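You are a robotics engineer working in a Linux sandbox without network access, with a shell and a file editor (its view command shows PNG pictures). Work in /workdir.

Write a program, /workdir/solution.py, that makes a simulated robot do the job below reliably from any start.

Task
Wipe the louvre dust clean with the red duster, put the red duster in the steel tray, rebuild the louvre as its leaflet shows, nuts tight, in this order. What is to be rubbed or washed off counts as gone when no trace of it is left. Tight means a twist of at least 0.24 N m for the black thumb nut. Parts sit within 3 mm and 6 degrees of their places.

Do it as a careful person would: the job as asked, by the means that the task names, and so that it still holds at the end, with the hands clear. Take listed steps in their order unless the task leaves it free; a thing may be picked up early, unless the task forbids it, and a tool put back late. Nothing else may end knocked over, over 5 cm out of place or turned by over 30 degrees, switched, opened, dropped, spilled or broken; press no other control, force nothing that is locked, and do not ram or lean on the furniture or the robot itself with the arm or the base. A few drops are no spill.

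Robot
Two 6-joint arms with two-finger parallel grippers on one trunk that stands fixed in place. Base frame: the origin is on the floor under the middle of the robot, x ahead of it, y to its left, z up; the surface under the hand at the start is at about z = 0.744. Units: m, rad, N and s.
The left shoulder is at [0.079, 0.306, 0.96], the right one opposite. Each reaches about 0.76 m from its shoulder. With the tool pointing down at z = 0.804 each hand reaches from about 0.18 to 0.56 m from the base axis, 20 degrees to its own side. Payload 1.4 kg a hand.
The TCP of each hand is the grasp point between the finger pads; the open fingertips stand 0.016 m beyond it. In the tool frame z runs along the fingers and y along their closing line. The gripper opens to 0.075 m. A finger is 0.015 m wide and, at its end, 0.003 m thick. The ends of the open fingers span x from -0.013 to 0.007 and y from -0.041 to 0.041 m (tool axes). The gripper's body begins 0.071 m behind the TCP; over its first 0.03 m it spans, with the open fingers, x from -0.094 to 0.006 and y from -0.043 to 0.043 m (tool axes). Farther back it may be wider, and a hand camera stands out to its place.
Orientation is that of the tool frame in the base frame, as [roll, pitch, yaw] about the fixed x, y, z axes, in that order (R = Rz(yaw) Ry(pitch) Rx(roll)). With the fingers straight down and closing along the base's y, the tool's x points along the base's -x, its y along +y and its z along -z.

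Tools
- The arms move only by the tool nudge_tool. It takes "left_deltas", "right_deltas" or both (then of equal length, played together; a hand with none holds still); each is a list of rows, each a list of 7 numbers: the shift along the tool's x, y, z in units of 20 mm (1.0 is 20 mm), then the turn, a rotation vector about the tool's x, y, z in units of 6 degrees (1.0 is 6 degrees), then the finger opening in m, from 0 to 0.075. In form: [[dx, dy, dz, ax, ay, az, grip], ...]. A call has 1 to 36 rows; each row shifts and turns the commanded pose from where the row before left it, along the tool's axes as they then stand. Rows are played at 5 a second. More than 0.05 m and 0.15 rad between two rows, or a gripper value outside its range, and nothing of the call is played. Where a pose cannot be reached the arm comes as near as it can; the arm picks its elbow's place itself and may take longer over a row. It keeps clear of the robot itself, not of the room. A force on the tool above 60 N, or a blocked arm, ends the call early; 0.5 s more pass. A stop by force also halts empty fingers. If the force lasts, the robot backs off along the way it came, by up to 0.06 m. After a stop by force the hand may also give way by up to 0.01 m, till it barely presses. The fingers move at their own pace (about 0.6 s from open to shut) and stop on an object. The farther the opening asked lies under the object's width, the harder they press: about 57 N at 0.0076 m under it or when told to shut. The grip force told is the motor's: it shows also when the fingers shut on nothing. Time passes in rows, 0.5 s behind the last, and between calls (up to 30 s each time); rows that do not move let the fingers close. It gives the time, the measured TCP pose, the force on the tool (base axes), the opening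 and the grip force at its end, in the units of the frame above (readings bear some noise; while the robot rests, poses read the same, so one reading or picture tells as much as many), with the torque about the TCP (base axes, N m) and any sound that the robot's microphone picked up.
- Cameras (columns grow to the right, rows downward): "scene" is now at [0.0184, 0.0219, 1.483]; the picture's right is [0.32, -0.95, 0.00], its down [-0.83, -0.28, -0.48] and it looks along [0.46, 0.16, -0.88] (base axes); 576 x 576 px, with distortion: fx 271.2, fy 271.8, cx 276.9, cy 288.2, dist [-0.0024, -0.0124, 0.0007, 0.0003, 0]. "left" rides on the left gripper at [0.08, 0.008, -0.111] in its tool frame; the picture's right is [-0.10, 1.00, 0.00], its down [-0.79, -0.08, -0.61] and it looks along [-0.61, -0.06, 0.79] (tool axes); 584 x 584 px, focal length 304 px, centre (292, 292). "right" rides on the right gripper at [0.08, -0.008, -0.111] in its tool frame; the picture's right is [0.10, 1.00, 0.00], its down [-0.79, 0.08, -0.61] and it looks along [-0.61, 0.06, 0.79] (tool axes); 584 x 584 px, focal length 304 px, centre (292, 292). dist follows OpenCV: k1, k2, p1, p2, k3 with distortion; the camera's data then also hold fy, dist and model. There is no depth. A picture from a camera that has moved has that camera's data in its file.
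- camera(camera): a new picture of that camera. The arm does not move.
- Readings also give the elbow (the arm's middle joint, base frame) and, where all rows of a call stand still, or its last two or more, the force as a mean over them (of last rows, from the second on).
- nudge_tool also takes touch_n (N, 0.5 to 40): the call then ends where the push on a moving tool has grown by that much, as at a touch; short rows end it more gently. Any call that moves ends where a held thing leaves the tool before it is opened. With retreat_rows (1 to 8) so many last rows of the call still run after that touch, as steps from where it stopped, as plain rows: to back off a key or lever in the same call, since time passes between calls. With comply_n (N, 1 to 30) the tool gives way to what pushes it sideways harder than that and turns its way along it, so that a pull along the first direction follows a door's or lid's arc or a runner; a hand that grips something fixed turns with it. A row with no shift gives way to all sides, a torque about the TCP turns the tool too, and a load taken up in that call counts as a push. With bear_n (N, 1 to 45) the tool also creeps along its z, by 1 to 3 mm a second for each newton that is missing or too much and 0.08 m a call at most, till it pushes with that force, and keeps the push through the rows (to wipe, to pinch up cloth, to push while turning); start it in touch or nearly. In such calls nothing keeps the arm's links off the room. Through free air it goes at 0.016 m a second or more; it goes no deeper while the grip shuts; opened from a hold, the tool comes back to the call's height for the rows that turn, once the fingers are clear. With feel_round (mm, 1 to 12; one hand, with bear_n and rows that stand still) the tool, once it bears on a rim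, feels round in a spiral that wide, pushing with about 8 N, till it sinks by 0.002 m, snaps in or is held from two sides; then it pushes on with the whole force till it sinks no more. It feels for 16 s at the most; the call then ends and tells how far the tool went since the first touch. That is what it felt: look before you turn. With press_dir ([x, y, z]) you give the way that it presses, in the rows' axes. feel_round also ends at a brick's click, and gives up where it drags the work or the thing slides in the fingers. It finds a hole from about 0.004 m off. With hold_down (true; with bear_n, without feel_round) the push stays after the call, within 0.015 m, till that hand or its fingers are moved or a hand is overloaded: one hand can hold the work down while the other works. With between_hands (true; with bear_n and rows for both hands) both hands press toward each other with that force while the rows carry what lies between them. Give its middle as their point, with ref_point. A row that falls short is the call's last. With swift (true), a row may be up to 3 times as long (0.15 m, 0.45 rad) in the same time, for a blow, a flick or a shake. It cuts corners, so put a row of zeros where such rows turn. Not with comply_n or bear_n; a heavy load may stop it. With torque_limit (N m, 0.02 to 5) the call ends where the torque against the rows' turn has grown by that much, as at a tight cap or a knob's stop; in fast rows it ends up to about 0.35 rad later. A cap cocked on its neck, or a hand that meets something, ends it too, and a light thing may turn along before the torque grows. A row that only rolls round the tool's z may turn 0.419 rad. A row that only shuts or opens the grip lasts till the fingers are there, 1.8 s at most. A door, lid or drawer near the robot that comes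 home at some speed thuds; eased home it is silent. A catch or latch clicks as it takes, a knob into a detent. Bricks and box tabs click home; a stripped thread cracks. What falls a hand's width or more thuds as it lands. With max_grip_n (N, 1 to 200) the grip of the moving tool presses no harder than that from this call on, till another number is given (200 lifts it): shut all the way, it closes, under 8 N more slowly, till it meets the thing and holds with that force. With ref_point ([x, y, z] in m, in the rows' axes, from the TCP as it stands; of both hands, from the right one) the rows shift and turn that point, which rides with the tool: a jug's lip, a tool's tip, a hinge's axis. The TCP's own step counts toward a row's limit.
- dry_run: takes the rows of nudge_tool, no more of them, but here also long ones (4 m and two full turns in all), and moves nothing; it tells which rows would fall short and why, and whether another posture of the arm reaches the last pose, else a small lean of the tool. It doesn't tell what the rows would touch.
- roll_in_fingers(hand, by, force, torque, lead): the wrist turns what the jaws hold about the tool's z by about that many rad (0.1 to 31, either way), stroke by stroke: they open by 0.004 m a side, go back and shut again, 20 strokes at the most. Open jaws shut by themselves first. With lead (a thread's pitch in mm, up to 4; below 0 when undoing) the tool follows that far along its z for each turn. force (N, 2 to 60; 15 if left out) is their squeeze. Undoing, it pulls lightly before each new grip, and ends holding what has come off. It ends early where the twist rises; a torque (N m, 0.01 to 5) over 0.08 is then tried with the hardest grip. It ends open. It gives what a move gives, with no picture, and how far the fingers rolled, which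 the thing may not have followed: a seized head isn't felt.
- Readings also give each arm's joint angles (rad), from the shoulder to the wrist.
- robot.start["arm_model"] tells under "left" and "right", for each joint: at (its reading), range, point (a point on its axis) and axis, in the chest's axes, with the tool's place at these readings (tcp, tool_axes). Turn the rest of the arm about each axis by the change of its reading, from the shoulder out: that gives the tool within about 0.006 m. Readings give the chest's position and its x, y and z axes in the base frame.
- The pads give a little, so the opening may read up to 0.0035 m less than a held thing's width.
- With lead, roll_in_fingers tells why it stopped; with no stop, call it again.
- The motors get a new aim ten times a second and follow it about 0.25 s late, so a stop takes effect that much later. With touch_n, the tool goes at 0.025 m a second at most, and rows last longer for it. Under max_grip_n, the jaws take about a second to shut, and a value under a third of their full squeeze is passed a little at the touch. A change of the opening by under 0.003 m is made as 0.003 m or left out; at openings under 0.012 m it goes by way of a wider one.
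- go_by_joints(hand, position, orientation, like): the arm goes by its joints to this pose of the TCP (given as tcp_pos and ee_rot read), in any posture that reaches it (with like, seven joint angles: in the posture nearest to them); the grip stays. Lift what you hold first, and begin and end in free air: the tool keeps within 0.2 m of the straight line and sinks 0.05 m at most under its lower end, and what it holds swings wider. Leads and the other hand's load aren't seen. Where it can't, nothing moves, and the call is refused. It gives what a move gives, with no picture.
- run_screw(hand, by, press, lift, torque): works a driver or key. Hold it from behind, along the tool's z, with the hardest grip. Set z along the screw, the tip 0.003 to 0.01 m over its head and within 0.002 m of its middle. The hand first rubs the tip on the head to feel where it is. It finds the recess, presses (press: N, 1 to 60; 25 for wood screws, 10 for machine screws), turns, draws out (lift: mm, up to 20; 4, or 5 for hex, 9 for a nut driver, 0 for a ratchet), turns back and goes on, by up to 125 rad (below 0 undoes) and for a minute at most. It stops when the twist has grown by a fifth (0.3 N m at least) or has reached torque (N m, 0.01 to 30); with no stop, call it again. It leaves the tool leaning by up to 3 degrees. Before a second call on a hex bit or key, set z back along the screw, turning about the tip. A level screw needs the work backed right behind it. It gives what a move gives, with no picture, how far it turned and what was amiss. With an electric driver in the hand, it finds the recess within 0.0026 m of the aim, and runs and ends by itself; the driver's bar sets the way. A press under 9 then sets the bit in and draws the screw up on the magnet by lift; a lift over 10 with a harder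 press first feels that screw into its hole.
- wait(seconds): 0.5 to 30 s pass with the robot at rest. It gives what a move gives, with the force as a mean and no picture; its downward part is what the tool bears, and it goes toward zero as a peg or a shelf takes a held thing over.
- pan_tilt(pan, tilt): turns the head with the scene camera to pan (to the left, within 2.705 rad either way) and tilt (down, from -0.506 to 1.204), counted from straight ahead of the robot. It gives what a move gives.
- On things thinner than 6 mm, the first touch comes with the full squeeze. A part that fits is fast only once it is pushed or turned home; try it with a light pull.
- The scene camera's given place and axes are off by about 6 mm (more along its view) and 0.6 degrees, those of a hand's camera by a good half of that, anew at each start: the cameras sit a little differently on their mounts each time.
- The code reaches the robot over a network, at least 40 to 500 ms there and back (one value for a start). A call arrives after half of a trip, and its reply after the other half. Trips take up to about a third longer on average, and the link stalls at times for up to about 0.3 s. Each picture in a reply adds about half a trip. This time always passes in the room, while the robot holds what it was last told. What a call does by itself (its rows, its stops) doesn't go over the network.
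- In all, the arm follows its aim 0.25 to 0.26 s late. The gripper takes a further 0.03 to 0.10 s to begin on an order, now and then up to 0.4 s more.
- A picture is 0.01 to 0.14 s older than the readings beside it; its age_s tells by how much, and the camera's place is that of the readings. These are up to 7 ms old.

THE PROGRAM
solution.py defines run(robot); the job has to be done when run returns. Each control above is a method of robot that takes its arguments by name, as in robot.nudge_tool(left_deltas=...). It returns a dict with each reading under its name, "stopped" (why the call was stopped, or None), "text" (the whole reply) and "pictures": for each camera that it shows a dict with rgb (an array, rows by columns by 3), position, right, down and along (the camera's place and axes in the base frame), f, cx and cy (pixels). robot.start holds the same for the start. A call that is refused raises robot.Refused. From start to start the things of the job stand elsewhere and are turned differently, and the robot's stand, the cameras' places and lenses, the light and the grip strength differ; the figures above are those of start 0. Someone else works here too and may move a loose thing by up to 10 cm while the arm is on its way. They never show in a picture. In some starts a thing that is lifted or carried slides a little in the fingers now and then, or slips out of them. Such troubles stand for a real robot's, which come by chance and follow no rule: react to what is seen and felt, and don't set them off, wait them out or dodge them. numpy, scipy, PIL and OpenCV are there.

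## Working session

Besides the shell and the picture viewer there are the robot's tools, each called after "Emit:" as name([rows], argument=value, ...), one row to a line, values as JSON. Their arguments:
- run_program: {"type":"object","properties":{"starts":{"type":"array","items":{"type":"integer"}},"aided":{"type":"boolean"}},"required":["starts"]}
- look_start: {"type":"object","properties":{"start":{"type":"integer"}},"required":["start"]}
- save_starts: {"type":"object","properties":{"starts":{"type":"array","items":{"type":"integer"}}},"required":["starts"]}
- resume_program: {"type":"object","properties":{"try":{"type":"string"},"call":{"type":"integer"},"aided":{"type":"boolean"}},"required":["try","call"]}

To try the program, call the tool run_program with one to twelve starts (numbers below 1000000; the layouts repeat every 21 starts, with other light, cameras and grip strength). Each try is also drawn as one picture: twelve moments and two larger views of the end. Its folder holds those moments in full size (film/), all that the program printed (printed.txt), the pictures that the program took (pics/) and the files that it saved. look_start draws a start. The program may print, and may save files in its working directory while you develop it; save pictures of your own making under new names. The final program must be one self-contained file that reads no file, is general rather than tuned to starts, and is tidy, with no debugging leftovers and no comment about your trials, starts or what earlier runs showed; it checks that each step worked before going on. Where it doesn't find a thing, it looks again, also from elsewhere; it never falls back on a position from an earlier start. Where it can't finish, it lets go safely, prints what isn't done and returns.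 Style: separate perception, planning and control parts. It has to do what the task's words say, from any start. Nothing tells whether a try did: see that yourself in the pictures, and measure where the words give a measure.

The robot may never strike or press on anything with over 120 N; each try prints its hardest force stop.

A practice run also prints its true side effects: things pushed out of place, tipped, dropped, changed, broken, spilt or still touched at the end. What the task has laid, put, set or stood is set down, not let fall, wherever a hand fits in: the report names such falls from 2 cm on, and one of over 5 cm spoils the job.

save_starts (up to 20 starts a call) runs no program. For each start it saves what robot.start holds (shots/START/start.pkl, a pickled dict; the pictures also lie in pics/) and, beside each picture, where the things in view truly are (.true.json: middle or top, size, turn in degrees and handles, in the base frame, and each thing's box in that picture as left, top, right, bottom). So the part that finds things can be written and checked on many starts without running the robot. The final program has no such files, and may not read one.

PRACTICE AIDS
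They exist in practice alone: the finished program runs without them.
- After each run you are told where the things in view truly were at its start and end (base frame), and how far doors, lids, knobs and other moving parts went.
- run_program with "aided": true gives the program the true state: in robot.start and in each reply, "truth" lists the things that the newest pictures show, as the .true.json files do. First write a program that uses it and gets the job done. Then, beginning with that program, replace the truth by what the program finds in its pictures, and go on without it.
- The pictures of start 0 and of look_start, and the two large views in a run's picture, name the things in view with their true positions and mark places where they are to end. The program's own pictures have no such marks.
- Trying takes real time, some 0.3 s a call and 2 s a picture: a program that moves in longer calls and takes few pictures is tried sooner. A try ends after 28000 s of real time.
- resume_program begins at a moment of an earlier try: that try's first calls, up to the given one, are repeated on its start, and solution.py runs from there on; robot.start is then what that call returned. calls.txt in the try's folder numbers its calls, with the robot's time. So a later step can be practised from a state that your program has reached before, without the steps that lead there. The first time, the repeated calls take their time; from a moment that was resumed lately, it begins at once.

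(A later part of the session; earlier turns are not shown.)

Emit:
run_program(starts=[162,163,164,165,166,168,169,170,171,173,174,175], aided=true)

```text
start 162: the program ran to its end; ended at 1643 s after 750 calls; force stops 0; side effects: none; picture: runs/052_start162/film.png
truly, at the start (base frame, m): red duster middle [0.576, -0.249, 0.751], its own corners [[0.498, -0.22, 0.75], [0.544, -0.289, 0.739], [0.586, -0.342, 0.749], [0.663, -0.223, 0.743]], 43% lying open; louvre dust middle [0.493, 0.041, 0.775], turned -81.0 degrees; steel tray top [0.495, -0.445, 0.742], turned -98.0 degrees; washed vane middle [0.289, 0.339, 0.759], turned -83.0 degrees; washed vane middle [0.292, 0.313, 0.759], turned -83.0 degrees; washed vane middle [0.295, 0.287, 0.759], turned -83.0 degrees; washed vane middle [0.299, 0.261, 0.759], turned -83.0 degrees; washed vane middle [0.302, 0.235, 0.759], turned -83.0 degrees; washed vane middle [0.372, -0.216, 0.759], turned -87.0 degrees; washed vane middle [0.373, -0.242, 0.759], turned -87.0 degrees; washed vane middle [0.375, -0.267, 0.759], turned -87.0 degrees; washed vane middle [0.376, -0.293, 0.759], turned -87.0 degrees; tie bar middle [0.602, 0.007, 0.746], turned -87.0 degrees; trim strip middle [0.339, 0.461, 0.753], turned 9.0 degrees; trim strip middle [0.349, 0.402, 0.753], turned 9.0 degrees; black thumb nut middle [0.446, 0.553, 0.745], turned 157.0 degrees
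truly, at the end (base frame, m): red duster middle [0.489, -0.449, 0.757], its own corners [[0.47, -0.444, 0.743], [0.419, -0.444, 0.743], [0.484, -0.428, 0.744], [0.571, -0.441, 0.746]], 27% lying open; steel tray top [0.495, -0.445, 0.742], turned -98.0 degrees; washed vane middle [0.344, 0.129, 0.761], turned -81.0 degrees; washed vane middle [0.349, 0.102, 0.761], turned -81.0 degrees; washed vane middle [0.353, 0.074, 0.761], turned -81.0 degrees; washed vane middle [0.358, 0.046, 0.761], turned -81.0 degrees; washed vane middle [0.363, 0.019, 0.761], turned -81.0 degrees; washed vane middle [0.367, -0.009, 0.761], turned -80.0 degrees; washed vane middle [0.371, -0.036, 0.761], turned -80.0 degrees; washed vane middle [0.375, -0.064, 0.761], turned -81.0 degrees; washed vane middle [0.38, -0.092, 0.761], turned -80.0 degrees; tie bar middle [0.361, 0.02, 0.775], turned -81.0 degrees; trim strip middle [0.448, 0.032, 0.777], turned -81.0 degrees; trim strip middle [0.276, 0.003, 0.777], turned -81.0 degrees; black thumb nut middle [0.251, 0.15, 0.787], turned 82.0 degrees; black thumb nut middle [0.3, -0.142, 0.787], turned 10.0 degrees

start 163: the program ran to its end; ended at 1526 s after 743 calls; force stops 0; side effects: none; picture: runs/052_start163/film.png
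truly, at the start (base frame, m): red duster middle [0.573, -0.163, 0.747], its own corners [[0.571, -0.092, 0.749], [0.545, -0.075, 0.739], [0.567, -0.151, 0.734], [0.64, -0.246, 0.734]], 33% lying open; louvre dust middle [0.511, 0.211, 0.77], turned -93.0 degrees; steel tray top [0.421, -0.268, 0.737], turned -85.0 degrees; washed vane middle [0.402, 0.545, 0.754], turned -89.0 degrees; washed vane middle [0.403, 0.519, 0.754], turned -89.0 degrees; washed vane middle [0.403, 0.493, 0.754], turned -89.0 degrees; washed vane middle [0.404, 0.467, 0.754], turned -89.0 degrees; washed vane middle [0.405, 0.441, 0.754], turned -89.0 degrees; washed vane middle [0.339, -0.008, 0.754], turned -92.0 degrees; washed vane middle [0.337, -0.034, 0.754], turned -92.0 degrees; washed vane middle [0.336, -0.06, 0.754], turned -92.0 degrees; washed vane middle [0.335, -0.086, 0.754], turned -92.0 degrees; tie bar middle [0.629, 0.16, 0.741], turned 86.0 degrees; trim strip middle [0.446, 0.694, 0.748], turned 5.0 degrees; trim strip middle [0.451, 0.634, 0.748], turned 5.0 degrees; black thumb nut middle [0.633, 0.388, 0.74], turned 86.0 degrees
truly, at the end (base frame, m): red duster middle [0.446, -0.261, 0.754], its own corners [[0.439, -0.234, 0.753], [0.415, -0.215, 0.762], [0.448, -0.227, 0.738], [0.459, -0.331, 0.739]], 21% lying open; steel tray top [0.421, -0.268, 0.737], turned -85.0 degrees; washed vane middle [0.385, 0.331, 0.756], turned -93.0 degrees; washed vane middle [0.384, 0.303, 0.756], turned -93.0 degrees; washed vane middle [0.38, 0.247, 0.756], turned -93.0 degrees; washed vane middle [0.382, 0.275, 0.756], turned -93.0 degrees; washed vane middle [0.378, 0.219, 0.756], turned -93.0 degrees; washed vane middle [0.377, 0.192, 0.756], turned -93.0 degrees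; washed vane middle [0.375, 0.164, 0.756], turned -93.0 degrees; washed vane middle [0.374, 0.136, 0.756], turned -93.0 degrees; washed vane middle [0.372, 0.108, 0.756], turned -93.0 degrees; tie bar middle [0.378, 0.22, 0.77], turned 87.0 degrees; trim strip middle [0.291, 0.224, 0.772], turned -94.0 degrees; trim strip middle [0.466, 0.214, 0.772], turned -93.0 degrees; black thumb nut middle [0.282, 0.077, 0.782], turned -8.0 degrees; black thumb nut middle [0.474, 0.362, 0.782], turned 72.0 degrees

start 164: the program ran to its end; ended at 1582 s after 793 calls; force stops 0; side effects: none; picture: runs/052_start164/film.png
truly, at the start (base frame, m): red duster middle [0.592, -0.354, 0.757], its own corners [[0.519, -0.312, 0.756], [0.553, -0.388, 0.745], [0.583, -0.448, 0.755], [0.682, -0.345, 0.749]], 43% lying open; louvre dust middle [0.563, -0.055, 0.781], turned -91.0 degrees; steel tray top [0.464, -0.513, 0.748], turned -127.0 degrees; washed vane middle [0.426, 0.269, 0.765], turned -102.0 degrees; washed vane middle [0.42, 0.243, 0.765], turned -102.0 degrees; washed vane middle [0.415, 0.218, 0.765], turned -102.0 degrees; washed vane middle [0.41, 0.192, 0.765], turned -102.0 degrees; washed vane middle [0.404, 0.167, 0.765], turned -102.0 degrees; washed vane middle [0.418, -0.277, 0.765], turned -84.0 degrees; washed vane middle [0.42, -0.303, 0.765], turned -84.0 degrees; washed vane middle [0.423, -0.329, 0.765], turned -84.0 degrees; washed vane middle [0.426, -0.355, 0.765], turned -84.0 degrees; tie bar middle [0.615, -0.13, 0.752], turned -91.0 degrees; trim strip middle [0.474, 0.405, 0.759], turned -1.0 degrees; trim strip middle [0.474, 0.345, 0.759], turned -1.0 degrees; black thumb nut middle [0.417, 0.015, 0.751],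 turned 46.0 degrees
truly, at the end (base frame, m): red duster middle [0.471, -0.51, 0.765], its own corners [[0.441, -0.458, 0.749], [0.396, -0.468, 0.749], [0.507, -0.527, 0.749], [0.47, -0.491, 0.749]], 26% lying open; washed vane middle [0.432, 0.06, 0.767], turned -91.0 degrees; washed vane middle [0.433, 0.032, 0.767], turned -91.0 degrees; washed vane middle [0.432, 0.004, 0.767], turned -91.0 degrees; washed vane middle [0.43, -0.024, 0.767], turned -91.0 degrees; washed vane middle [0.431, -0.052, 0.767], turned -91.0 degrees; washed vane middle [0.431, -0.08, 0.767], turned -91.0 degrees; washed vane middle [0.429, -0.108, 0.767], turned -91.0 degrees; washed vane middle [0.429, -0.136, 0.767], turned -91.0 degrees; washed vane middle [0.427, -0.164, 0.767], turned -91.0 degrees; tie bar middle [0.43, -0.053, 0.781], turned -91.0 degrees; trim strip middle [0.343, -0.051, 0.783], turned -92.0 degrees; trim strip middle [0.517, -0.055, 0.783], turned -91.0 degrees; black thumb nut middle [0.515, -0.202, 0.793], turned 1.0 degrees; black thumb nut middle [0.346, 0.098, 0.793], turned -168.0 degrees; black thumb nut middle [0.34, -0.198, 0.793], turned 155.0 degrees

start 165: the program ran to its end; ended at 1587 s after 816 calls; force stops 0; side effects: none; picture: runs/052_start165/film.png
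truly, at the start (base frame, m): red duster middle [0.616, -0.228, 0.756], its own corners [[0.695, -0.256, 0.748], [0.601, -0.295, 0.745], [0.63, -0.303, 0.746], [0.685, -0.233, 0.751]], 33% lying open; louvre dust middle [0.468, 0.055, 0.781], turned -79.0 degrees; steel tray top [0.516, -0.437, 0.748], turned -85.0 degrees; washed vane middle [0.307, 0.353, 0.765], turned -74.0 degrees; washed vane middle [0.315, 0.328, 0.765], turned -74.0 degrees; washed vane middle [0.322, 0.303, 0.765], turned -74.0 degrees; washed vane middle [0.329, 0.278, 0.765], turned -74.0 degrees; washed vane middle [0.336, 0.253, 0.765], turned -74.0 degrees; washed vane middle [0.36, -0.208, 0.765], turned -79.0 degrees; washed vane middle [0.365, -0.233, 0.765], turned -79.0 degrees; washed vane middle [0.37, -0.259, 0.765], turned -79.0 degrees; washed vane middle [0.375, -0.284, 0.765], turned -79.0 degrees; tie bar middle [0.56, 0.04, 0.752], turned 119.0 degrees; trim strip middle [0.323, 0.518, 0.759], turned 23.0 degrees; trim strip middle [0.346, 0.462, 0.759], turned 23.0 degrees; black thumb nut middle [0.295, 0.048, 0.751], turned 170.0 degrees
truly, at the end (base frame, m): red duster middle [0.514, -0.429, 0.761], its own corners [[0.579, -0.491, 0.751], [0.466, -0.402, 0.749], [0.507, -0.503, 0.749], [0.593, -0.45, 0.755]], 29% lying open; steel tray top [0.516, -0.437, 0.748], turned -85.0 degrees; washed vane middle [0.316, 0.139, 0.767], turned -79.0 degrees; washed vane middle [0.322, 0.111, 0.767], turned -79.0 degrees; washed vane middle [0.327, 0.084, 0.767], turned -79.0 degrees; washed vane middle [0.332, 0.056, 0.767], turned -79.0 degrees; washed vane middle [0.339, 0.029, 0.767], turned -79.0 degrees; washed vane middle [0.343, 0.001, 0.767], turned -79.0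 degrees; washed vane middle [0.348, -0.026, 0.767], turned -79.0 degrees; washed vane middle [0.353, -0.054, 0.767], turned -79.0 degrees; washed vane middle [0.361, -0.081, 0.767], turned -79.0 degrees; tie bar middle [0.337, 0.03, 0.781], turned 101.0 degrees; trim strip middle [0.252, 0.01, 0.783], turned -79.0 degrees; trim strip middle [0.424, 0.045, 0.783], turned -79.0 degrees; black thumb nut middle [0.223, 0.156, 0.793], turned 167.0 degrees; black thumb nut middle [0.394, 0.191, 0.793], turned -11.0 degrees

start 166: the program ran to its end; ended at 1844 s after 935 calls; force stops 0; side effects: none; picture: runs/052_start166/film.png
truly, at the start (base frame, m): red duster middle [0.576, 0.027, 0.745], its own corners [[0.504, 0.051, 0.736], [0.484, -0.009, 0.733], [0.534, -0.027, 0.732], [0.598, 0.059, 0.732]], 35% lying open; louvre dust middle [0.476, 0.282, 0.767], turned -87.0 degrees; steel tray top [0.402, -0.204, 0.735], turned -95.0 degrees; washed vane middle [0.302, 0.601, 0.752], turned -87.0 degrees; washed vane middle [0.304, 0.575, 0.752], turned -87.0 degrees; washed vane middle [0.305, 0.549, 0.752], turned -87.0 degrees; washed vane middle [0.306, 0.523, 0.752], turned -87.0 degrees; washed vane middle [0.307, 0.497, 0.752], turned -87.0 degrees; washed vane middle [0.309, 0.042, 0.752], turned -94.0 degrees; washed vane middle [0.307, 0.016, 0.752], turned -94.0 degrees; washed vane middle [0.305, -0.01, 0.752], turned -94.0 degrees; washed vane middle [0.303, -0.035, 0.752], turned -94.0 degrees; tie bar middle [0.555, 0.228, 0.739], turned -92.0 degrees; trim strip middle [0.433, 0.754, 0.746], turned 15.0 degrees; trim strip middle [0.449, 0.696, 0.746], turned 15.0 degrees; black thumb nut middle [0.495, 0.559, 0.737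], turned -74.0 degrees
truly, at the end (base frame, m): red duster middle [0.41, -0.213, 0.75], its own corners [[0.377, -0.135, 0.736], [0.345, -0.17, 0.736], [0.377, -0.207, 0.736], [0.484, -0.193, 0.738]], 29% lying open; steel tray top [0.402, -0.204, 0.735], turned -95.0 degrees; washed vane middle [0.337, 0.387, 0.754], turned -87.0 degrees; washed vane middle [0.34, 0.359, 0.754], turned -87.0 degrees; washed vane middle [0.34, 0.331, 0.754], turned -87.0 degrees; washed vane middle [0.342, 0.304, 0.754], turned -87.0 degrees; washed vane middle [0.342, 0.276, 0.754], turned -87.0 degrees; washed vane middle [0.345, 0.248, 0.754], turned -87.0 degrees; washed vane middle [0.346, 0.22, 0.754], turned -87.0 degrees; washed vane middle [0.347, 0.192, 0.754], turned -87.0 degrees; washed vane middle [0.349, 0.164, 0.754], turned -87.0 degrees; tie bar middle [0.342, 0.276, 0.768], turned -87.0 degrees; trim strip middle [0.256, 0.272, 0.77], turned -87.0 degrees; trim strip middle [0.43, 0.279, 0.77], turned -88.0 degrees; black thumb nut middle [0.248, 0.419, 0.779], turned -64.0 degrees; black thumb nut middle [0.437, 0.132, 0.779], turned -153.0 degrees

start 168: the program ran to its end; ended at 1485 s after 716 calls; force stops 0; side effects: none; picture: runs/052_start168/film.png
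truly, at the start (base frame, m): red duster middle [0.542, -0.106, 0.755], its own corners [[0.494, 0.003, 0.748], [0.482, -0.106, 0.744], [0.627, -0.159, 0.745], [0.552, -0.115, 0.749]], 45% lying open; louvre dust middle [0.522, 0.227, 0.78], turned -97.0 degrees; steel tray top [0.347, -0.193, 0.748], turned -98.0 degrees; washed vane middle [0.418, 0.567, 0.765], turned -102.0 degrees; washed vane middle [0.413, 0.541, 0.765], turned -102.0 degrees; washed vane middle [0.408, 0.516, 0.765], turned -102.0 degrees; washed vane middle [0.402, 0.49, 0.765], turned -102.0 degrees; washed vane middle [0.397, 0.465, 0.765], turned -102.0 degrees; washed vane middle [0.319, 0.019, 0.765], turned -104.0 degrees; washed vane middle [0.313, -0.006, 0.765], turned -104.0 degrees; washed vane middle [0.307, -0.032, 0.765], turned -104.0 degrees; washed vane middle [0.3, -0.057, 0.765], turned -104.0 degrees; tie bar middle [0.592, 0.211, 0.752], turned -95.0 degrees; trim strip middle [0.558, 0.709, 0.759], turned 4.0 degrees; trim strip middle [0.562, 0.649, 0.759], turned 4.0 degrees; black thumb nut middle [0.422, 0.317, 0.75], turned 9.0 degrees
truly, at the end (base frame, m): red duster middle [0.348, -0.198, 0.764], its own corners [[0.371, -0.154, 0.751], [0.323, -0.156, 0.749], [0.346, -0.193, 0.749], [0.396, -0.23, 0.749]], 19% lying open; steel tray top [0.347, -0.193, 0.748], turned -98.0 degrees; washed vane middle [0.404, 0.354, 0.767], turned -97.0 degrees; washed vane middle [0.401, 0.326, 0.767], turned -97.0 degrees; washed vane middle [0.398, 0.298, 0.767], turned -97.0 degrees; washed vane middle [0.394, 0.27, 0.767], turned -97.0 degrees; washed vane middle [0.39, 0.242, 0.767], turned -97.0 degrees; washed vane middle [0.388, 0.215, 0.767], turned -97.0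 degrees; washed vane middle [0.385, 0.188, 0.767], turned -97.0 degrees; washed vane middle [0.381, 0.159, 0.767], turned -97.0 degrees; washed vane middle [0.378, 0.132, 0.767], turned -97.0 degrees; tie bar middle [0.39, 0.243, 0.781], turned -97.0 degrees; trim strip middle [0.303, 0.252, 0.783], turned -96.0 degrees; trim strip middle [0.478, 0.233, 0.783], turned -97.0 degrees; black thumb nut middle [0.495, 0.38, 0.792], turned 7.0 degrees; black thumb nut middle [0.321, 0.4, 0.792], turned 117.0 degrees

start 169: the program ran to its end; ended at 1982 s after 885 calls; force stops 0; side effects: none; picture: runs/052_start169/film.png
truly, at the start (base frame, m): red duster middle [0.685, 0.097, 0.742], its own corners [[0.643, 0.042, 0.739], [0.676, 0.103, 0.766], [0.673, 0.021, 0.742], [0.683, 0.042, 0.735]], 32% lying open; louvre dust middle [0.542, 0.354, 0.768], turned -79.0 degrees; steel tray top [0.553, -0.125, 0.735], turned -79.0 degrees; washed vane middle [0.331, 0.639, 0.752], turned -81.0 degrees; washed vane middle [0.335, 0.613, 0.752], turned -81.0 degrees; washed vane middle [0.339, 0.588, 0.752], turned -81.0 degrees; washed vane middle [0.343, 0.562, 0.752], turned -81.0 degrees; washed vane middle [0.348, 0.536, 0.752], turned -81.0 degrees; washed vane middle [0.422, 0.084, 0.752], turned -78.0 degrees; washed vane middle [0.427, 0.059, 0.752], turned -78.0 degrees; washed vane middle [0.433, 0.034, 0.752], turned -78.0 degrees; washed vane middle [0.438, 0.008, 0.752], turned -78.0 degrees; tie bar middle [0.609, 0.365, 0.739], turned -82.0 degrees; trim strip middle [0.436, 0.828, 0.746], turned 28.0 degrees; trim strip middle [0.464, 0.775, 0.746], turned 28.0 degrees; black thumb nut middle [0.4, 0.3, 0.738], turned -63.0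 degrees
truly, at the end (base frame, m): red duster middle [0.562, -0.114, 0.746], its own corners [[0.517, -0.155, 0.741], [0.561, -0.111, 0.752], [0.536, -0.179, 0.745], [0.549, -0.163, 0.739]], 30% lying open; steel tray top [0.553, -0.125, 0.735], turned -79.0 degrees; washed vane middle [0.391, 0.438, 0.754], turned -79.0 degrees; washed vane middle [0.397, 0.411, 0.754], turned -79.0 degrees; washed vane middle [0.401, 0.383, 0.754], turned -79.0 degrees; washed vane middle [0.408, 0.356, 0.754], turned -79.0 degrees; washed vane middle [0.413, 0.328, 0.754], turned -79.0 degrees; washed vane middle [0.418, 0.301, 0.754], turned -79.0 degrees; washed vane middle [0.424, 0.273, 0.754], turned -79.0 degrees; washed vane middle [0.429, 0.246, 0.754], turned -79.0 degrees; washed vane middle [0.435, 0.219, 0.754], turned -79.0 degrees; tie bar middle [0.411, 0.329, 0.768], turned 101.0 degrees; trim strip middle [0.326, 0.31, 0.77], turned -79.0 degrees; trim strip middle [0.498, 0.346, 0.77], turned -78.0 degrees; black thumb nut middle [0.469, 0.49, 0.78], turned -38.0 degrees; black thumb nut middle [0.527, 0.2, 0.78], turned 104.0 degrees

start 170: the program ran to its end; ended at 1698 s after 877 calls; force stops 0; side effects: none; picture: runs/052_start170/film.png
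truly, at the start (base frame, m): red duster middle [0.462, -0.153, 0.757], its own corners [[0.42, -0.145, 0.744], [0.385, -0.18, 0.746], [0.424, -0.19, 0.744], [0.46, -0.218, 0.746]], 24% lying open; louvre dust middle [0.52, 0.177, 0.78], turned -101.0 degrees; steel tray top [0.315, -0.273, 0.747], turned -117.0 degrees; washed vane middle [0.473, 0.514, 0.764], turned -103.0 degrees; washed vane middle [0.467, 0.489, 0.764], turned -103.0 degrees; washed vane middle [0.461, 0.463, 0.764], turned -103.0 degrees; washed vane middle [0.455, 0.438, 0.764], turned -103.0 degrees; washed vane middle [0.449, 0.413, 0.764], turned -103.0 degrees; washed vane middle [0.309, -0.025, 0.764], turned -97.0 degrees; washed vane middle [0.305, -0.051, 0.764], turned -97.0 degrees; washed vane middle [0.302, -0.077, 0.764], turned -97.0 degrees; washed vane middle [0.299, -0.102, 0.764], turned -97.0 degrees; tie bar middle [0.605, 0.143, 0.751], turned -75.0 degrees; trim strip middle [0.52, 0.625, 0.758], turned -11.0 degrees; trim strip middle [0.509, 0.566, 0.758], turned -11.0 degrees; black thumb nut middle [0.594, 0.676, 0.75], turned 3.0 degrees
truly, at the end (base frame, m): red duster middle [0.328, -0.276, 0.762], its own corners [[0.313, -0.252, 0.748], [0.288, -0.255, 0.748], [0.294, -0.303, 0.748], [0.311, -0.323, 0.755]], 19% lying open; steel tray top [0.315, -0.273, 0.747], turned -117.0 degrees; washed vane middle [0.405, 0.284, 0.766], turned -101.0 degrees; washed vane middle [0.41, 0.312, 0.766], turned -101.0 degrees; washed vane middle [0.398, 0.257, 0.766], turned -101.0 degrees; washed vane middle [0.39, 0.201, 0.766], turned -100.0 degrees; washed vane middle [0.393, 0.229, 0.766], turned -101.0 degrees; washed vane middle [0.383, 0.175, 0.766], turned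 -101.0 degrees; washed vane middle [0.379, 0.147, 0.766], turned -101.0 degrees; washed vane middle [0.374, 0.119, 0.766], turned -101.0 degrees; washed vane middle [0.368, 0.091, 0.766], turned -101.0 degrees; tie bar middle [0.39, 0.202, 0.78], turned -101.0 degrees; trim strip middle [0.474, 0.186, 0.782], turned -101.0 degrees; trim strip middle [0.303, 0.217, 0.782], turned -101.0 degrees; black thumb nut middle [0.275, 0.072, 0.792], turned -112.0 degrees; black thumb nut middle [0.447, 0.04, 0.792], turned 58.0 degrees

start 171: the program ran to its end; ended at 1684 s after 768 calls; force stops 0; side effects: none; picture: runs/052_start171/film.png
truly, at the start (base frame, m): red duster middle [0.584, -0.137, 0.752], its own corners [[0.556, -0.087, 0.735], [0.531, -0.121, 0.736], [0.544, -0.148, 0.74], [0.638, -0.158, 0.738]], 32% lying open; louvre dust middle [0.538, 0.184, 0.771], turned -100.0 degrees; steel tray top [0.366, -0.254, 0.738], turned -96.0 degrees; washed vane middle [0.454, 0.519, 0.755], turned -99.0 degrees; washed vane middle [0.45, 0.493, 0.755], turned -99.0 degrees; washed vane middle [0.446, 0.468, 0.755], turned -99.0 degrees; washed vane middle [0.442, 0.442, 0.755], turned -99.0 degrees; washed vane middle [0.437, 0.416, 0.755], turned -99.0 degrees; washed vane middle [0.334, -0.007, 0.755], turned -96.0 degrees; washed vane middle [0.331, -0.033, 0.755], turned -96.0 degrees; washed vane middle [0.329, -0.058, 0.755], turned -96.0 degrees; washed vane middle [0.326, -0.084, 0.755], turned -96.0 degrees; tie bar middle [0.591, 0.113, 0.742], turned -108.0 degrees; trim strip middle [0.529, 0.632, 0.749], turned -18.0 degrees; trim strip middle [0.51, 0.575, 0.749], turned -18.0 degrees; black thumb nut middle [0.639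, 0.458, 0.741], turned -106.0 degrees
truly, at the end (base frame, m): red duster middle [0.402, -0.269, 0.753], its own corners [[0.376, -0.261, 0.752], [0.292, -0.236, 0.739], [0.49, -0.264, 0.735], [0.414, -0.215, 0.741]], 32% lying open; steel tray top [0.366, -0.254, 0.738], turned -96.0 degrees; washed vane middle [0.429, 0.318, 0.757], turned -100.0 degrees; washed vane middle [0.423, 0.29, 0.757], turned -100.0 degrees; washed vane middle [0.417, 0.263, 0.757], turned -100.0 degrees; washed vane middle [0.414, 0.236, 0.757], turned -100.0 degrees; washed vane middle [0.409, 0.208, 0.757], turned -100.0 degrees; washed vane middle [0.403, 0.18, 0.757], turned -100.0 degrees; washed vane middle [0.398, 0.153, 0.757], turned -100.0 degrees; washed vane middle [0.393, 0.125, 0.757], turned -100.0 degrees; washed vane middle [0.388, 0.098, 0.757], turned -100.0 degrees; tie bar middle [0.407, 0.208, 0.771], turned -100.0 degrees; trim strip middle [0.321, 0.223, 0.773], turned -101.0 degrees; trim strip middle [0.494, 0.191, 0.773], turned -101.0 degrees; black thumb nut middle [0.467, 0.047, 0.783], turned -159.0 degrees; black thumb nut middle [0.295, 0.078, 0.783], turned -42.0 degrees

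start 173: the program ran to its end; ended at 1479 s after 782 calls; force stops 0; side effects: none; picture: runs/052_start173/film.png
truly, at the start (base frame, m): red duster middle [0.548, 0.13, 0.76], its own corners [[0.467, 0.152, 0.758], [0.519, 0.087, 0.748], [0.565, 0.037, 0.758], [0.633, 0.162, 0.751]], 43% lying open; louvre dust middle [0.443, 0.412, 0.784], turned -76.0 degrees; steel tray top [0.415, -0.033, 0.751], turned -86.0 degrees; washed vane middle [0.236, 0.689, 0.768], turned -77.0 degrees; washed vane middle [0.242, 0.663, 0.768], turned -77.0 degrees; washed vane middle [0.248, 0.638, 0.768], turned -77.0 degrees; washed vane middle [0.253, 0.613, 0.768], turned -77.0 degrees; washed vane middle [0.259, 0.587, 0.768], turned -77.0 degrees; washed vane middle [0.363, 0.174, 0.768], turned -68.0 degrees; washed vane middle [0.372, 0.15, 0.768], turned -68.0 degrees; washed vane middle [0.382, 0.126, 0.768], turned -68.0 degrees; washed vane middle [0.392, 0.102, 0.768], turned -68.0 degrees; tie bar middle [0.581, 0.385, 0.755], turned -78.0 degrees; trim strip middle [0.246, 0.857, 0.762], turned 0.0 degrees; trim strip middle [0.246, 0.797, 0.762], turned 0.0 degrees; black thumb nut middle [0.406, 0.701, 0.753], turned -48.0 degrees
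truly, at the end (base frame, m): red duster middle [0.425, -0.022, 0.769], its own corners [[0.457, 0.008, 0.752], [0.385, 0.003, 0.752], [0.42, -0.092, 0.755], [0.49, 0.003, 0.755]], 30% lying open; washed vane middle [0.287, 0.489, 0.77], turned -76.0 degrees; washed vane middle [0.295, 0.461, 0.77], turned -76.0 degrees; washed vane middle [0.301, 0.434, 0.77], turned -76.0 degrees; washed vane middle [0.308, 0.407, 0.77], turned -76.0 degrees; washed vane middle [0.315, 0.38, 0.77], turned -76.0 degrees; washed vane middle [0.322, 0.353, 0.77], turned -76.0 degrees; washed vane middle [0.328, 0.325, 0.77], turned -76.0 degrees; washed vane middle [0.335, 0.298, 0.77], turned -76.0 degrees; washed vane middle [0.34, 0.271, 0.77], turned -76.0 degrees; tie bar middle [0.313, 0.379, 0.784], turned 104.0 degrees; trim strip middle [0.228, 0.36, 0.786], turned 104.0 degrees; trim strip middle [0.398, 0.402, 0.786], turned 104.0 degrees; black thumb nut middle [0.264, 0.215, 0.795], turned -165.0 degrees; black thumb nut middle [0.434, 0.257, 0.795], turned -57.0 degrees; black thumb nut middle [0.363, 0.545, 0.795], turned 68.0 degrees

start 174: the program ran to its end; ended at 1861 s after 801 calls; force stops 0; side effects: none; picture: runs/052_start174/film.png
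truly, at the start (base frame, m): red duster middle [0.532, -0.454, 0.756], its own corners [[0.594, -0.426, 0.737], [0.457, -0.475, 0.737], [0.511, -0.527, 0.738], [0.527, -0.385, 0.74]], 28% lying open; louvre dust middle [0.54, -0.12, 0.773], turned -97.0 degrees; steel tray top [0.346, -0.575, 0.74], turned -109.0 degrees; washed vane middle [0.419, 0.227, 0.757], turned -93.0 degrees; washed vane middle [0.418, 0.201, 0.757], turned -93.0 degrees; washed vane middle [0.417, 0.175, 0.757], turned -93.0 degrees; washed vane middle [0.415, 0.149, 0.757], turned -93.0 degrees; washed vane middle [0.414, 0.123, 0.757], turned -93.0 degrees; washed vane middle [0.337, -0.334, 0.757], turned -94.0 degrees; washed vane middle [0.336, -0.36, 0.757], turned -94.0 degrees; washed vane middle [0.334, -0.386, 0.757], turned -94.0 degrees; washed vane middle [0.332, -0.412, 0.757], turned -94.0 degrees; tie bar middle [0.598, -0.135, 0.744], turned -103.0 degrees; trim strip middle [0.6, 0.343, 0.751], turned -6.0 degrees; trim strip middle [0.593, 0.283, 0.751], turned -6.0 degrees; black thumb nut middle [0.388, -0.04, 0.743], turned 30.0 degrees
truly, at the end (base frame, m): red duster middle [0.361, -0.574, 0.755], its own corners [[0.424, -0.581, 0.744], [0.283, -0.508, 0.741], [0.309, -0.6, 0.742], [0.373, -0.52, 0.744]], 25% lying open; steel tray top [0.346, -0.575, 0.74], turned -109.0 degrees; washed vane middle [0.423, 0.007, 0.759], turned -97.0 degrees; washed vane middle [0.418, -0.02, 0.759], turned -97.0 degrees; washed vane middle [0.416, -0.048, 0.759], turned -97.0 degrees; washed vane middle [0.411, -0.076, 0.759], turned -97.0 degrees; washed vane middle [0.408, -0.103, 0.759], turned -97.0 degrees; washed vane middle [0.404, -0.131, 0.759], turned -97.0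 degrees; washed vane middle [0.402, -0.159, 0.759], turned -97.0 degrees; washed vane middle [0.397, -0.187, 0.759], turned -97.0 degrees; washed vane middle [0.394, -0.215, 0.759], turned -97.0 degrees; tie bar middle [0.408, -0.104, 0.773], turned -97.0 degrees; trim strip middle [0.321, -0.093, 0.775], turned -97.0 degrees; trim strip middle [0.494, -0.114, 0.775], turned -97.0 degrees; black thumb nut middle [0.34, 0.054, 0.785], turned 42.0 degrees; black thumb nut middle [0.302, -0.239, 0.785], turned 83.0 degrees

start 175: the program ran to its end; ended at 1865 s after 990 calls; force stops 0; side effects: none; picture: runs/052_start175/film.png
truly, at the start (base frame, m): red duster middle [0.56, -0.194, 0.756], its own corners [[0.51, -0.157, 0.739], [0.542, -0.217, 0.738], [0.604, -0.255, 0.738], [0.603, -0.162, 0.745]], 30% lying open; louvre dust middle [0.465, 0.074, 0.774], turned -77.0 degrees; steel tray top [0.492, -0.428, 0.741], turned -88.0 degrees; washed vane middle [0.221, 0.337, 0.758], turned -74.0 degrees; washed vane middle [0.228, 0.312, 0.758], turned -74.0 degrees; washed vane middle [0.235, 0.287, 0.758], turned -74.0 degrees; washed vane middle [0.242, 0.262, 0.758], turned -74.0 degrees; washed vane middle [0.25, 0.237, 0.758], turned -74.0 degrees; washed vane middle [0.377, -0.178, 0.758], turned -64.0 degrees; washed vane middle [0.388, -0.202, 0.758], turned -64.0 degrees; washed vane middle [0.399, -0.225, 0.758], turned -64.0 degrees; washed vane middle [0.411, -0.248, 0.758], turned -64.0 degrees; tie bar middle [0.577, 0.134, 0.745], turned 96.0 degrees; trim strip middle [0.286, 0.515, 0.752], turned 11.0 degrees; trim strip middle [0.298, 0.456, 0.752], turned 11.0 degrees; black thumb nut middle [0.405, 0.39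, 0.744], turned 20.0 degrees
truly, at the end (base frame, m): red duster middle [0.488, -0.431, 0.757], its own corners [[0.441, -0.403, 0.742], [0.483, -0.437, 0.742], [0.532, -0.467, 0.745], [0.502, -0.432, 0.742]], 30% lying open; steel tray top [0.492, -0.428, 0.741], turned -88.0 degrees; washed vane middle [0.309, 0.152, 0.76], turned -77.0 degrees; washed vane middle [0.316, 0.125, 0.76], turned -77.0 degrees; washed vane middle [0.324, 0.098, 0.76], turned -77.0 degrees; washed vane middle [0.33, 0.07, 0.76], turned -77.0 degrees; washed vane middle [0.335, 0.043, 0.76], turned -77.0 degrees; washed vane middle [0.343, 0.016, 0.76], turned -77.0 degrees; washed vane middle [0.35, -0.011, 0.76], turned -77.0 degrees; washed vane middle [0.354, -0.039, 0.76], turned -77.0 degrees; washed vane middle [0.362, -0.066, 0.76], turned -77.0 degrees; tie bar middle [0.335, 0.044, 0.774], turned 103.0 degrees; trim strip middle [0.422, 0.063, 0.776], turned -77.0 degrees; trim strip middle [0.25, 0.022, 0.776], turned -77.0 degrees; black thumb nut middle [0.387, 0.207, 0.786], turned -19.0 degrees; black thumb nut middle [0.455, -0.081, 0.786], turned -110.0 degrees
```

```bash
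cd /workdir; cp -r runs/052_* keep/; ./sm 052 | sed -E 's/ (v[1-9]|parts|tray|reach|off|opening|finish)@[0-9]+//g' | cut -c1-700; ./nt 052
```

```text
052_start162 <77 LOST nut 0.0 [119 239 10]> bar@322 s1@360 s2@391 n1@421 <443 LOST nut 0.0 [90 147 60]> n2@496 <513 LOST nut 0.0 [202 -39 11]> <541 LOST nut 0.0 [92 -146 57]> n3@591 <615 LOST nut 0.0 [-86 147 57]> n4@665 <686 LOST nut 0.0 [-86 -148 58]> <750 END t 1642.9 real 1770 left> 

052_start163 <62 LOST nut 0.0 [160 218 11]> <83 LOST nut 0.0 [-77 -399 10]> <146 !nohand vane> bar@337 s1@373 s2@404 n1@437 <459 LOST nut 0.0 [88 148 55]> n2@513 <536 LOST nut 0.0 [89 -150 63]> n3@594 <618 LOST nut 0.0 [-84 149 60]> n4@671 <692 LOST nut 0.0 [-85 -150 60]> <743 END t 1525.6 real 1685 left> 

052_start164 <68 LOST nut 0.0 [-80 -538 12]> bar@328 s1@366 s2@413 n1@447 <478 LOST nut 0.0 [90 149 64]> n2@537 <571 LOST nut 0.0 [90 -146 58]> n3@621 <646 LOST nut 0.0003 [-87 147 58> n4@696 <713 LOST nut 0.0 [-129 61 12]> <742 LOST nut 0.0 [-87 -147 61]> <793 END t 1581.4 real 1731 left> 

052_start165 <77 LOST nut 0.0 [179 338 8]> <96 LOST nut 0.0 [219 139 10]> bar@326 s1@363 s2@396 n1@429 <451 LOST nut 0.0 [90 147 60]> n2@516 <533 LOST nut 0.0 [201 23 12]> <556 LOST nut 0.0 [200 -57 8]> <585 LOST nut 0.0 [89 -147 58]> n3@645 <669 LOST nut 0.0 [-86 148 59]> n4@733 <765 LOST nut 0.0 [-87 -148 53]> <816 END t 1586.9 real 1843 left> 

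052_start166 <70 LOST nut 0.0 [80 -301 10]> <92 LOST nut 0.0 [-80 502 15]> bar@347 <369 !tie bar nogo> s1@431 s2@462 <501 !strip nogo> n1@585 <625 LOST nut 0.0 [92 149 57]> n2@676 <726 LOST nut 0.0 [91 -148 59]> n3@776 <797 LOST nut 0.0 [-84 148 58]> n4@855 <882 LOST nut 0.0 [-86 -150 57]> <935 END t 1843.9 real 1998 left> 

052_start168 <65 LOST nut 0.0 [101 -236 14]> bar@300 s1@336 s2@365 n1@403 <425 LOST nut 0.0 [90 147 61]> n2@479 <500 LOST nut 0.0 [89 -147 61]> n3@551 <574 LOST nut 0.0 [-86 149 61]> n4@642 <663 LOST nut 0.0 [-86 -147 60]> <716 END t 1484.4 real 1578 left> 

052_start169 <69 LOST nut 0.0007 [123 238 13> <88 LOST nut 0.0 [-78 -401 15]> bar@345 <389 HUNT tie bar [0 0 8 90] (arr> <389 !tie bar unseen> <401 HUNT tie bar [0 0 8 90] (arr> s1@440 <491 HUNT strip [87.5 0 6 90 ] (a> <491 !strip unseen> <503 HUNT strip [87.5 0 6 90 ] (a> s2@540 n1@574 <603 LOST nut 0.0 [89 148 59]> n2@653 <681 LOST nut 0.0 [92 -148 61]> n3@737 <759 LOST nut 0.0 [-85 151 60]> n4@809 <833 LOST nut 0.0 [-83 -150 61]> <885 END t 1982.2 real 2256 left> 

052_start170 <131 !nohand vane> bar@287 <310 !tie bar nogo> s1@341 s2@383 n1@419 <441 LOST nut 0.0 [89 148 55]> <617 !nut has not come down tight> n2@643 <669 LOST nut 0.0004 [92 -150 59> n3@720 <748 LOST nut 0.0 [-84 148 62]> n4@799 <820 LOST nut 0.0 [-85 -152 60]> <877 END t 1698.1 real 1902 left> 

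052_start171 <79 LOST nut 0.0 [118 -240 13]> <99 LOST nut 0.0 [-80 -379 11]> <117 LOST nut 0.0 [161 -297 14]> bar@358 s1@395 s2@426 n1@463 <485 LOST nut 0.0 [92 149 61]> n2@535 <567 LOST nut 0.0 [91 -148 61]> n3@618 <639 LOST nut 0.0 [-84 149 60]> n4@689 <692 drag left [246.5 368.6 -17 ]> <717 LOST nut 0.0 [-85 -150 60]> <768 END t 1684.0 real 1723 left> 

052_start173 <33 ROUTE GAP -6.8> <63 LOST nut 0.0 [141 -239 12]> <82 LOST nut 0.0 [218 117 11]> bar@333 s1@370 s2@416 n1@465 <489 LOST nut 0.0 [90 148 59]> n2@543 <568 LOST nut 0.0 [90 -148 61]> n3@619 <655 LOST nut 0.0003 [-83 151 60> n4@707 <729 LOST nut 0.0 [-89 -148 60]> <782 END t 1479.2 real 1619 left> 

052_start174 <68 LOST nut 0.0 [157 -278 13]> <87 LOST nut 0.0 [139 -378 13]> bar@355 s1@393 s2@434 n1@467 <487 LOST nut 0.0 [91 146 57]> n2@549 <573 LOST nut 0.0 [89 -149 59]> n3@624 <654 LOST nut 0.0 [-84 149 58]> n4@706 <709 drag right [274.2 35.8 -14.4> <747 LOST nut 0.0 [-85 -147 60]> <801 END t 1860.7 real 2087 left> 

052_start175 <84 LOST nut 0.0 [157 219 12]> <180 !vane nogo> <236 !vane unseen> bar@486 <527 !nut is not where it was see> s1@529 s2@564 n1@599 <606 HUNT nut [340.6 -599.9 -20.9> <612 HUNT nut [392.5 -600.2 -20.8> <620 !fingers did not get nut> <628 HUNT nut [159 220 -23.5 -15> <650 LOST nut 0.0 [90 147 59]> n2@702 <708 !nut is not where it was see> <714 HUNT nut [-160 -524.1 -20.7> <732 LOST nut 0.0 [200 -38 10]> <763 LOST nut 0.0 [93 -146 61]> n3@814 <838 LOST nut 0.0 [-87 146 62]> n4@903 <930 LOST nut 0.0 [-86 -149 58]> <990 END t 1865.1 real 2174 left> 

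162  p1 6.2t T53 z0.2  p4 6.2t T46 z0.7  p2 6.4t T46 z0.1  p1 8.9t T55o5 z0.2
163  p1 6.7t T46o5 z0.5  p1 8.0t T50 z0.2  p1 6.7t T50 z0.1  p1 6.4t T48 z0.2
164  p5 6.2t T60 z0.5  p4 6.2t T62 z0.6  p1 6.0t T50o4 z0.7  p1 6.2t T76 z0.3
165  p1 8.4t T47o4 z0.2  p3 8.0t T51 z0.3  p1 6.9t T60o4 z0.2  p4 6.2t T56o4 z-1.8
166  p7 6.2t T55 z0.3  p15 6.2t T56o4 z-0.2  p1 7.1t T53o17 z0.5  p1 6.4t T50o4o4o4 z2.1
168  p1 6.7t T49o4 z0.6  p1 6.2t T53o4 z0.6  p1 8.9t T59o4 z0.5  p1 6.2t T48 z0.7
169  p5 6.2t T48 z0.4  p4 6.2t T47o4 z0.2  p1 6.2t T72o4 z0.7  p2 6.4t T66o6 z0.3
170  p2 8.9t T6NOo4 z1.1 0.9t T47 z0.4  p4 6.2t T70 z0.4  p2 6.2t T53o4 z0.2  p1 7.6t T55 z0.6
171  p1 6.2t T46 z0.5  p6 6.2t T52 z0.3  p1 6.2t T46 z0.4  p1 6.2t T52 z0.4
173  p1 6.2t T55o4o6 z0.3  p1 6.2t T53 z0.7  p8 6.2t T52o4o4 z0.1  p1 6.2t T56o4 z0.3
174  p1 7.4t T48o32o34 z0.1  p1 6.2t T50 z0.8  p5 6.2t T63o4o4o4 z0.6  p1 6.2t T62 z0.5
175  p1 6.2t T49o4 z0.3  p4 6.2t T49 z0.5  p1 7.2t T49o5 z0.6  p1 6.9t T50o20o20o4 z1.4
```

```bash
cd /workdir && sed -i "s/if not f.holding and a.opening<P.size\[1\] and not _H\['lost'\]:/if a.grip>0: _H['lost']=True\n    if not f.holding and a.opening<P.size[1] and not _H['lost']:/" dev/job.py; ./lg 052_start166 880 935 | cut -c1-200; ./lg 052_start166 797 855 | cut -c1-200; ./lg 052_start174 487 549 | cut -c1-240; ./lg 052_start175 930 990 | cut -c1-240;  ./lg 052_start165 765 816 | cut -c1-200; ./lg 052_start170 441 643 | cut -c1-300; ./lg 052_start163 140 152|cut -c1-200;./lg 052_start170 126 137|cut -c1-200
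```

```text
882  LOST thumb nut 0.0 [-86 -150 57]
882 fingers 0.0 0.1
888  seen [0.1 -0.2]
888 sits True ['true' ([88.6 -147.4 12.0] 0)] |[-0.3 0 -0.2] 0.9
921 STOPPED nudge_tool stopped in row 12 (left hand): the held thing left the tool; the commanded pose is now the measured one {'swift': np.True_ 'max_grip_n': 20}
928 driven True left 165 0 tilt -0.0 roll 0.0 5 6 6 1 4 -4 -2 7 0 -4 6 3 6 S -2 o4 o4 o4 T50
934  seen [0 2.1]
934 sits True ['true' ([88.6 -147.4 12.0] 0)]
934 == finish t 1838.3 real 1995
935 END t 1843.9 real 1998 left 0

797  LOST thumb nut 0.0 [-84 148 58]
797 fingers 0.0 14.5
803  seen [0.1 -0.6]
803 sits True ['true' ([-89 146.8 18.0] 0)] |[-0.2 -0.2 -0.3] 1.0
841 STOPPED nudge_tool stopped in row 10 (left hand): the held thing left the tool; the commanded pose is now the measured one {'swift': np.True_ 'max_grip_n': 50}
849 driven True left 160 0 tilt -0.0 roll 0.0 11 7 2 6 -1 4 -2 5 1 8 2 6 3 7 15 o17 S T5 26 0 T53
855  seen [0.1 0.5]
855 sits True ['true' ([-89 146.8 12.0] 0)]
855 == fitting and tightening nut 4 t 1650.8 real 1848

487  LOST thumb nut 0.0 [91 146 57]
487 fingers 0.0 0.0
493  seen [-0.1 -0.2]
493 sits True ['true' ([258.1 35.5 -30.0] 0)] |[-0.2 -0.7 1.7] 0.8
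543 driven True left 140 0 tilt 20.0 roll 0.0 2 6 5 8 9 4 3 9 6 o32 1 4 0 4 9 7 6 12 o34 3 22 2 T48
549  seen [0.4 0.1]
549 sits True ['true' ([258.1 35.5 -30.0] 0)]
549 == fitting and tightening nut 2 t 1206.9 real 1576

930  LOST thumb nut 0.0 [-86 -149 58]
930 fingers 0.0 0.0
936  seen [0.4 -1.2]
936 sits True ['true' ([88.6 -147.7 12.0] 0)] |[-0.7 2.4 -3.8] 0.8
977 STOPPED nudge_tool stopped in row 9 (left hand): the held thing left the tool; the commanded pose is now the measured one {'swift': np.True_ 'max_grip_n': 20}
983 driven True left 165 .0 tilt 5.0 roll 0.0 5 7 4 7 2 3 8 5 o20 8 9 6 6 8 17 -69 T-55 o20 S o4 19 T50
989  seen [0.1 1.4]
989 sits True ['true' ([88.6 -147.7 12.0] 0)]
989 == finish t 1859.2 real 2170
990 END t 1865.1 real 2174 left 0

765  LOST thumb nut 0.0 [-87 -148 53]
765 fingers 0.0 9.6
771  seen [0.3 -2.6]
771 sits True ['true' ([-85.6 150 12.0] 0)] |[-0.4 0.1 -2.5] 1.5
809 driven True left 160 .0 tilt 5.0 roll 0.0 5 8 9 6 7 4 8 4 1 4 5 5 6 28 4 o4 T56
815  seen [0.2 -1.8]
815 sits True ['true' ([-85.6 150 12.0] 0)]
815 == finish t 1580.8 real 1840
816 END t 1586.9 real 1843 left 0

441  LOST thumb nut 0.0 [89 148 55]
441 fingers 0.0 40.3
447  seen [-0.2 0.2]
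447 sits True ['true' ([113 505 -30.0] 0)] |[0.5 0.8 1.6] 1.3
454 STOPPED nudge_tool stopped in row 3 (left hand): the held thing left the tool; the commanded pose is now the measured one {'swift': np.True_ 'max_grip_n': 20}
465 STOPPED nudge_tool stopped in row 3 (left hand): the held thing left the tool; the commanded pose is now the measured one {'swift': np.True_ 'max_grip_n': 20}
476 STOPPED nudge_tool stopped in row 6 (left hand): the held thing left the tool; the commanded pose is now the measured one {'swift': np.True_ 'max_grip_n': 20}
487 STOPPED nudge_tool stopped in row 2 (left hand): the held thing left the tool; the commanded pose is now the measured one {'swift': np.True_ 'max_grip_n': 20}
500 STOPPED nudge_tool stopped in row 6 (left hand): the held thing left the tool; the commanded pose is now the measured one {'swift': np.True_ 'max_grip_n': 20}
511 STOPPED nudge_tool stopped in row 3 (left hand): the held thing left the tool; the commanded pose is now the measured one {'swift': np.True_ 'max_grip_n': 20}
522 STOPPED nudge_tool stopped in row 2 (left hand): the held thing left the tool; the commanded pose is now the measured one {'swift': np.True_ 'max_grip_n': 20}
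533 STOPPED nudge_tool stopped in row 3 (left hand): the held thing left the tool; the commanded pose is now the measured one {'swift': np.True_ 'max_grip_n': 20}
552 STOPPED nudge_tool stopped in row 3 (left hand): the held thing left the tool; the commanded pose is now the measured one {'swift': np.True_ 'max_grip_n': 20}
565 STOPPED nudge_tool stopped in row 7 (left hand): the held thing left the tool; the commanded pose is now the measured one {'swift': np.True_ 'max_grip_n': 20}
576 STOPPED nudge_tool stopped in row 4 (left hand): the held thing left the tool; the commanded pose is now the measured one {'swift': np.True_ 'max_grip_n': 20}
587 STOPPED nudge_tool stopped in row 4 (left hand): the held thing left the tool; the commanded pose is now the measured one {'swift': np.True_ 'max_grip_n': 20}
611 driven False left 160 0 tilt -0.0 roll 0.0 S -1 T4 S 0 T5 S 1 T5 S -2 T4 3 S -6 T5 S -8 T8 S 0 T1 S -6 T3 7 6 3 8 S -2 T6 7 S 7 T38 S -1 T6 S 3 T5 9 5 2 o4 T6
617  seen [0.1 1.1]
617 sits True ['true' ([113 505 -30.0] 0)]
617 TROUBLE the nut has not come down tight
623  seen [0.1 -4.9]
623 sits True ['true' ([113 505 -30.0] 0)] |[0.3 -0.2 0.8] 0.9
637 driven True left 160 0 tilt -0.0 roll 0.0 1 22 -4 T47
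643  seen [0.1 0.4]
643 sits True ['true' ([113 505 -30.0] 0)]
643 == fitting and tightening nut 2 t 1111.3 real 1464

146  seen [-0.9 1.3]
146 sits True ['true' ([1.2 85.2 -14.0] 0)]
146 == fitting vane 3 t 283.4 real 582
146 TROUBLE no hand can get at the vane |[-0.5 0.3 -0.8] -0.8
150 stock vane(10268) vane(11242) vane(24207) [1 1 2 7 1 4]
150 grasp left 0.13 [-18.9 239.1 -6] yaw 4.8 tilt 10.0 roll 0.0 -> [-30.4 56 -3.5] yaw -0.0 tilt 10.0 roll 0.0

131  seen [0.4 2.1]
131 sits True ['true' ([-1.3 56.8 -14.0] 0)]
131 == fitting vane 4 t 250.5 real 630
131 TROUBLE no hand can get at the vane |[-0.1 0.2 -1] -2.3
135 stock vane(21238) vane(20212) [1 1 2 6 1 4]
135 grasp left 0.12 [-9.6 213.1 -5.8] yaw -2.5 tilt 5.0 roll 0.0 -> [-29.5 28 -3.2] yaw -0.0 tilt 5.0 roll 0.0
```

```bash
cd /workdir && sed -n 512,545p runs/052_start174/calls.txt | awk '{printf "%s:%.1f%s ", $1, $2-p, substr($4,1,1); p=$2}'; echo; sed -n 955,984p runs/052_start175/calls.txt | awk '{printf "%s:%.1f%s ", $1, $2-p, substr($4,1,1); p=$2}'; echo; cat dev/x9.py dev/t60.py; grep -h TEXT runs/052_*/log.txt | cut -d' ' -f2- | cut -c1-150 | sed -E 's/[0-9.]+/N/g' | sort | uniq -c | sort -rn | head; cd dev; python t29.py 584 3 052_start166 932,934,855
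```

```text
512:1044.3n 513:5.3n 514:6.2n 515:5.3n 516:6.2n 517:5.3n 518:1.3g 519:6.8n 520:5.4n 521:6.3n 522:5.8n 523:6.2n 524:5.6n 525:6.0n 526:5.3n 527:6.5n 528:5.4n 529:6.1n 530:5.4n 531:5.9n 532:5.4n 533:6.6n 534:6.2n 535:1.1g 536:7.0n 537:5.3n 538:6.3n 539:4.2n 540:1.6n 541:1.6n 542:1.7n 543:1.9n 544:2.0n 545:1.1g 
955:1773.9n 956:4.4n 957:3.4n 958:4.4n 959:3.6n 960:0.8g 961:4.3n 962:3.4n 963:4.4n 964:3.4n 965:4.4n 966:3.4n 967:4.4n 968:3.4n 969:4.6n 970:3.4n 971:4.9n 972:2.7n 973:1.2n 974:1.7n 975:1.8n 976:0.8g 977:3.6n 978:1.8n 979:0.8g 980:1.4n 981:1.2n 982:1.2n 983:1.5n 984:1.5n 
def _after(a,r,*x,**k):
    d=_H.get('drv')
    if d and d.arm is a and 'on' in _H:
        ys=np.linspace(d.turning.last-.8,d.turning.first+.8,200);y=min(ys,key=lambda y:norm(a.miss(d.turning.tools(y))[:3]))
        LOG(' V',_H['on'],round(y/DEG),(a.miss(d.turning.tools(y))*SC).round(1)[[0,1,3,4,5]],round(a.opening*1000,1),round(a.squeeze),a.force.round(),a.moment,'S' if a.stopped else '')
wrap_method(Arm,'play',_after)
before(NutDriver,'stroke',lambda s,*a:_H.update(drv=s,on='s'))
wrap_method(NutDriver,'stroke',lambda s,*a:_H.update(on='t'))
wrap_method(NutDriver,'run_down',lambda s,*a:_H.pop('on'))
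Job.finish=lambda j:None
import glob,re,sys,math
num=lambda s:[float(x) for x in re.findall(r'-?\d+\.?\d*',s)]
for f in sorted(glob.glob('/workdir/runs/%s*/log.txt'%sys.argv[1])):
    for l in open(f):
        if '  V ' in l:
            v=num(l.split(' V ')[1]);print(('t' if ' V t' in l else '')+f"{math.hypot(v[3],v[4]):.0f}/{v[5]:.0f}"+('' if v[6]>30 else f":{v[6]:.0f}m{v[-1]*100:.0f}"),end=' ')
        elif re.search('driven|sits|seen|TROUBLE|Error',l): print('\n'+l.strip()[:200],end=' ')
```

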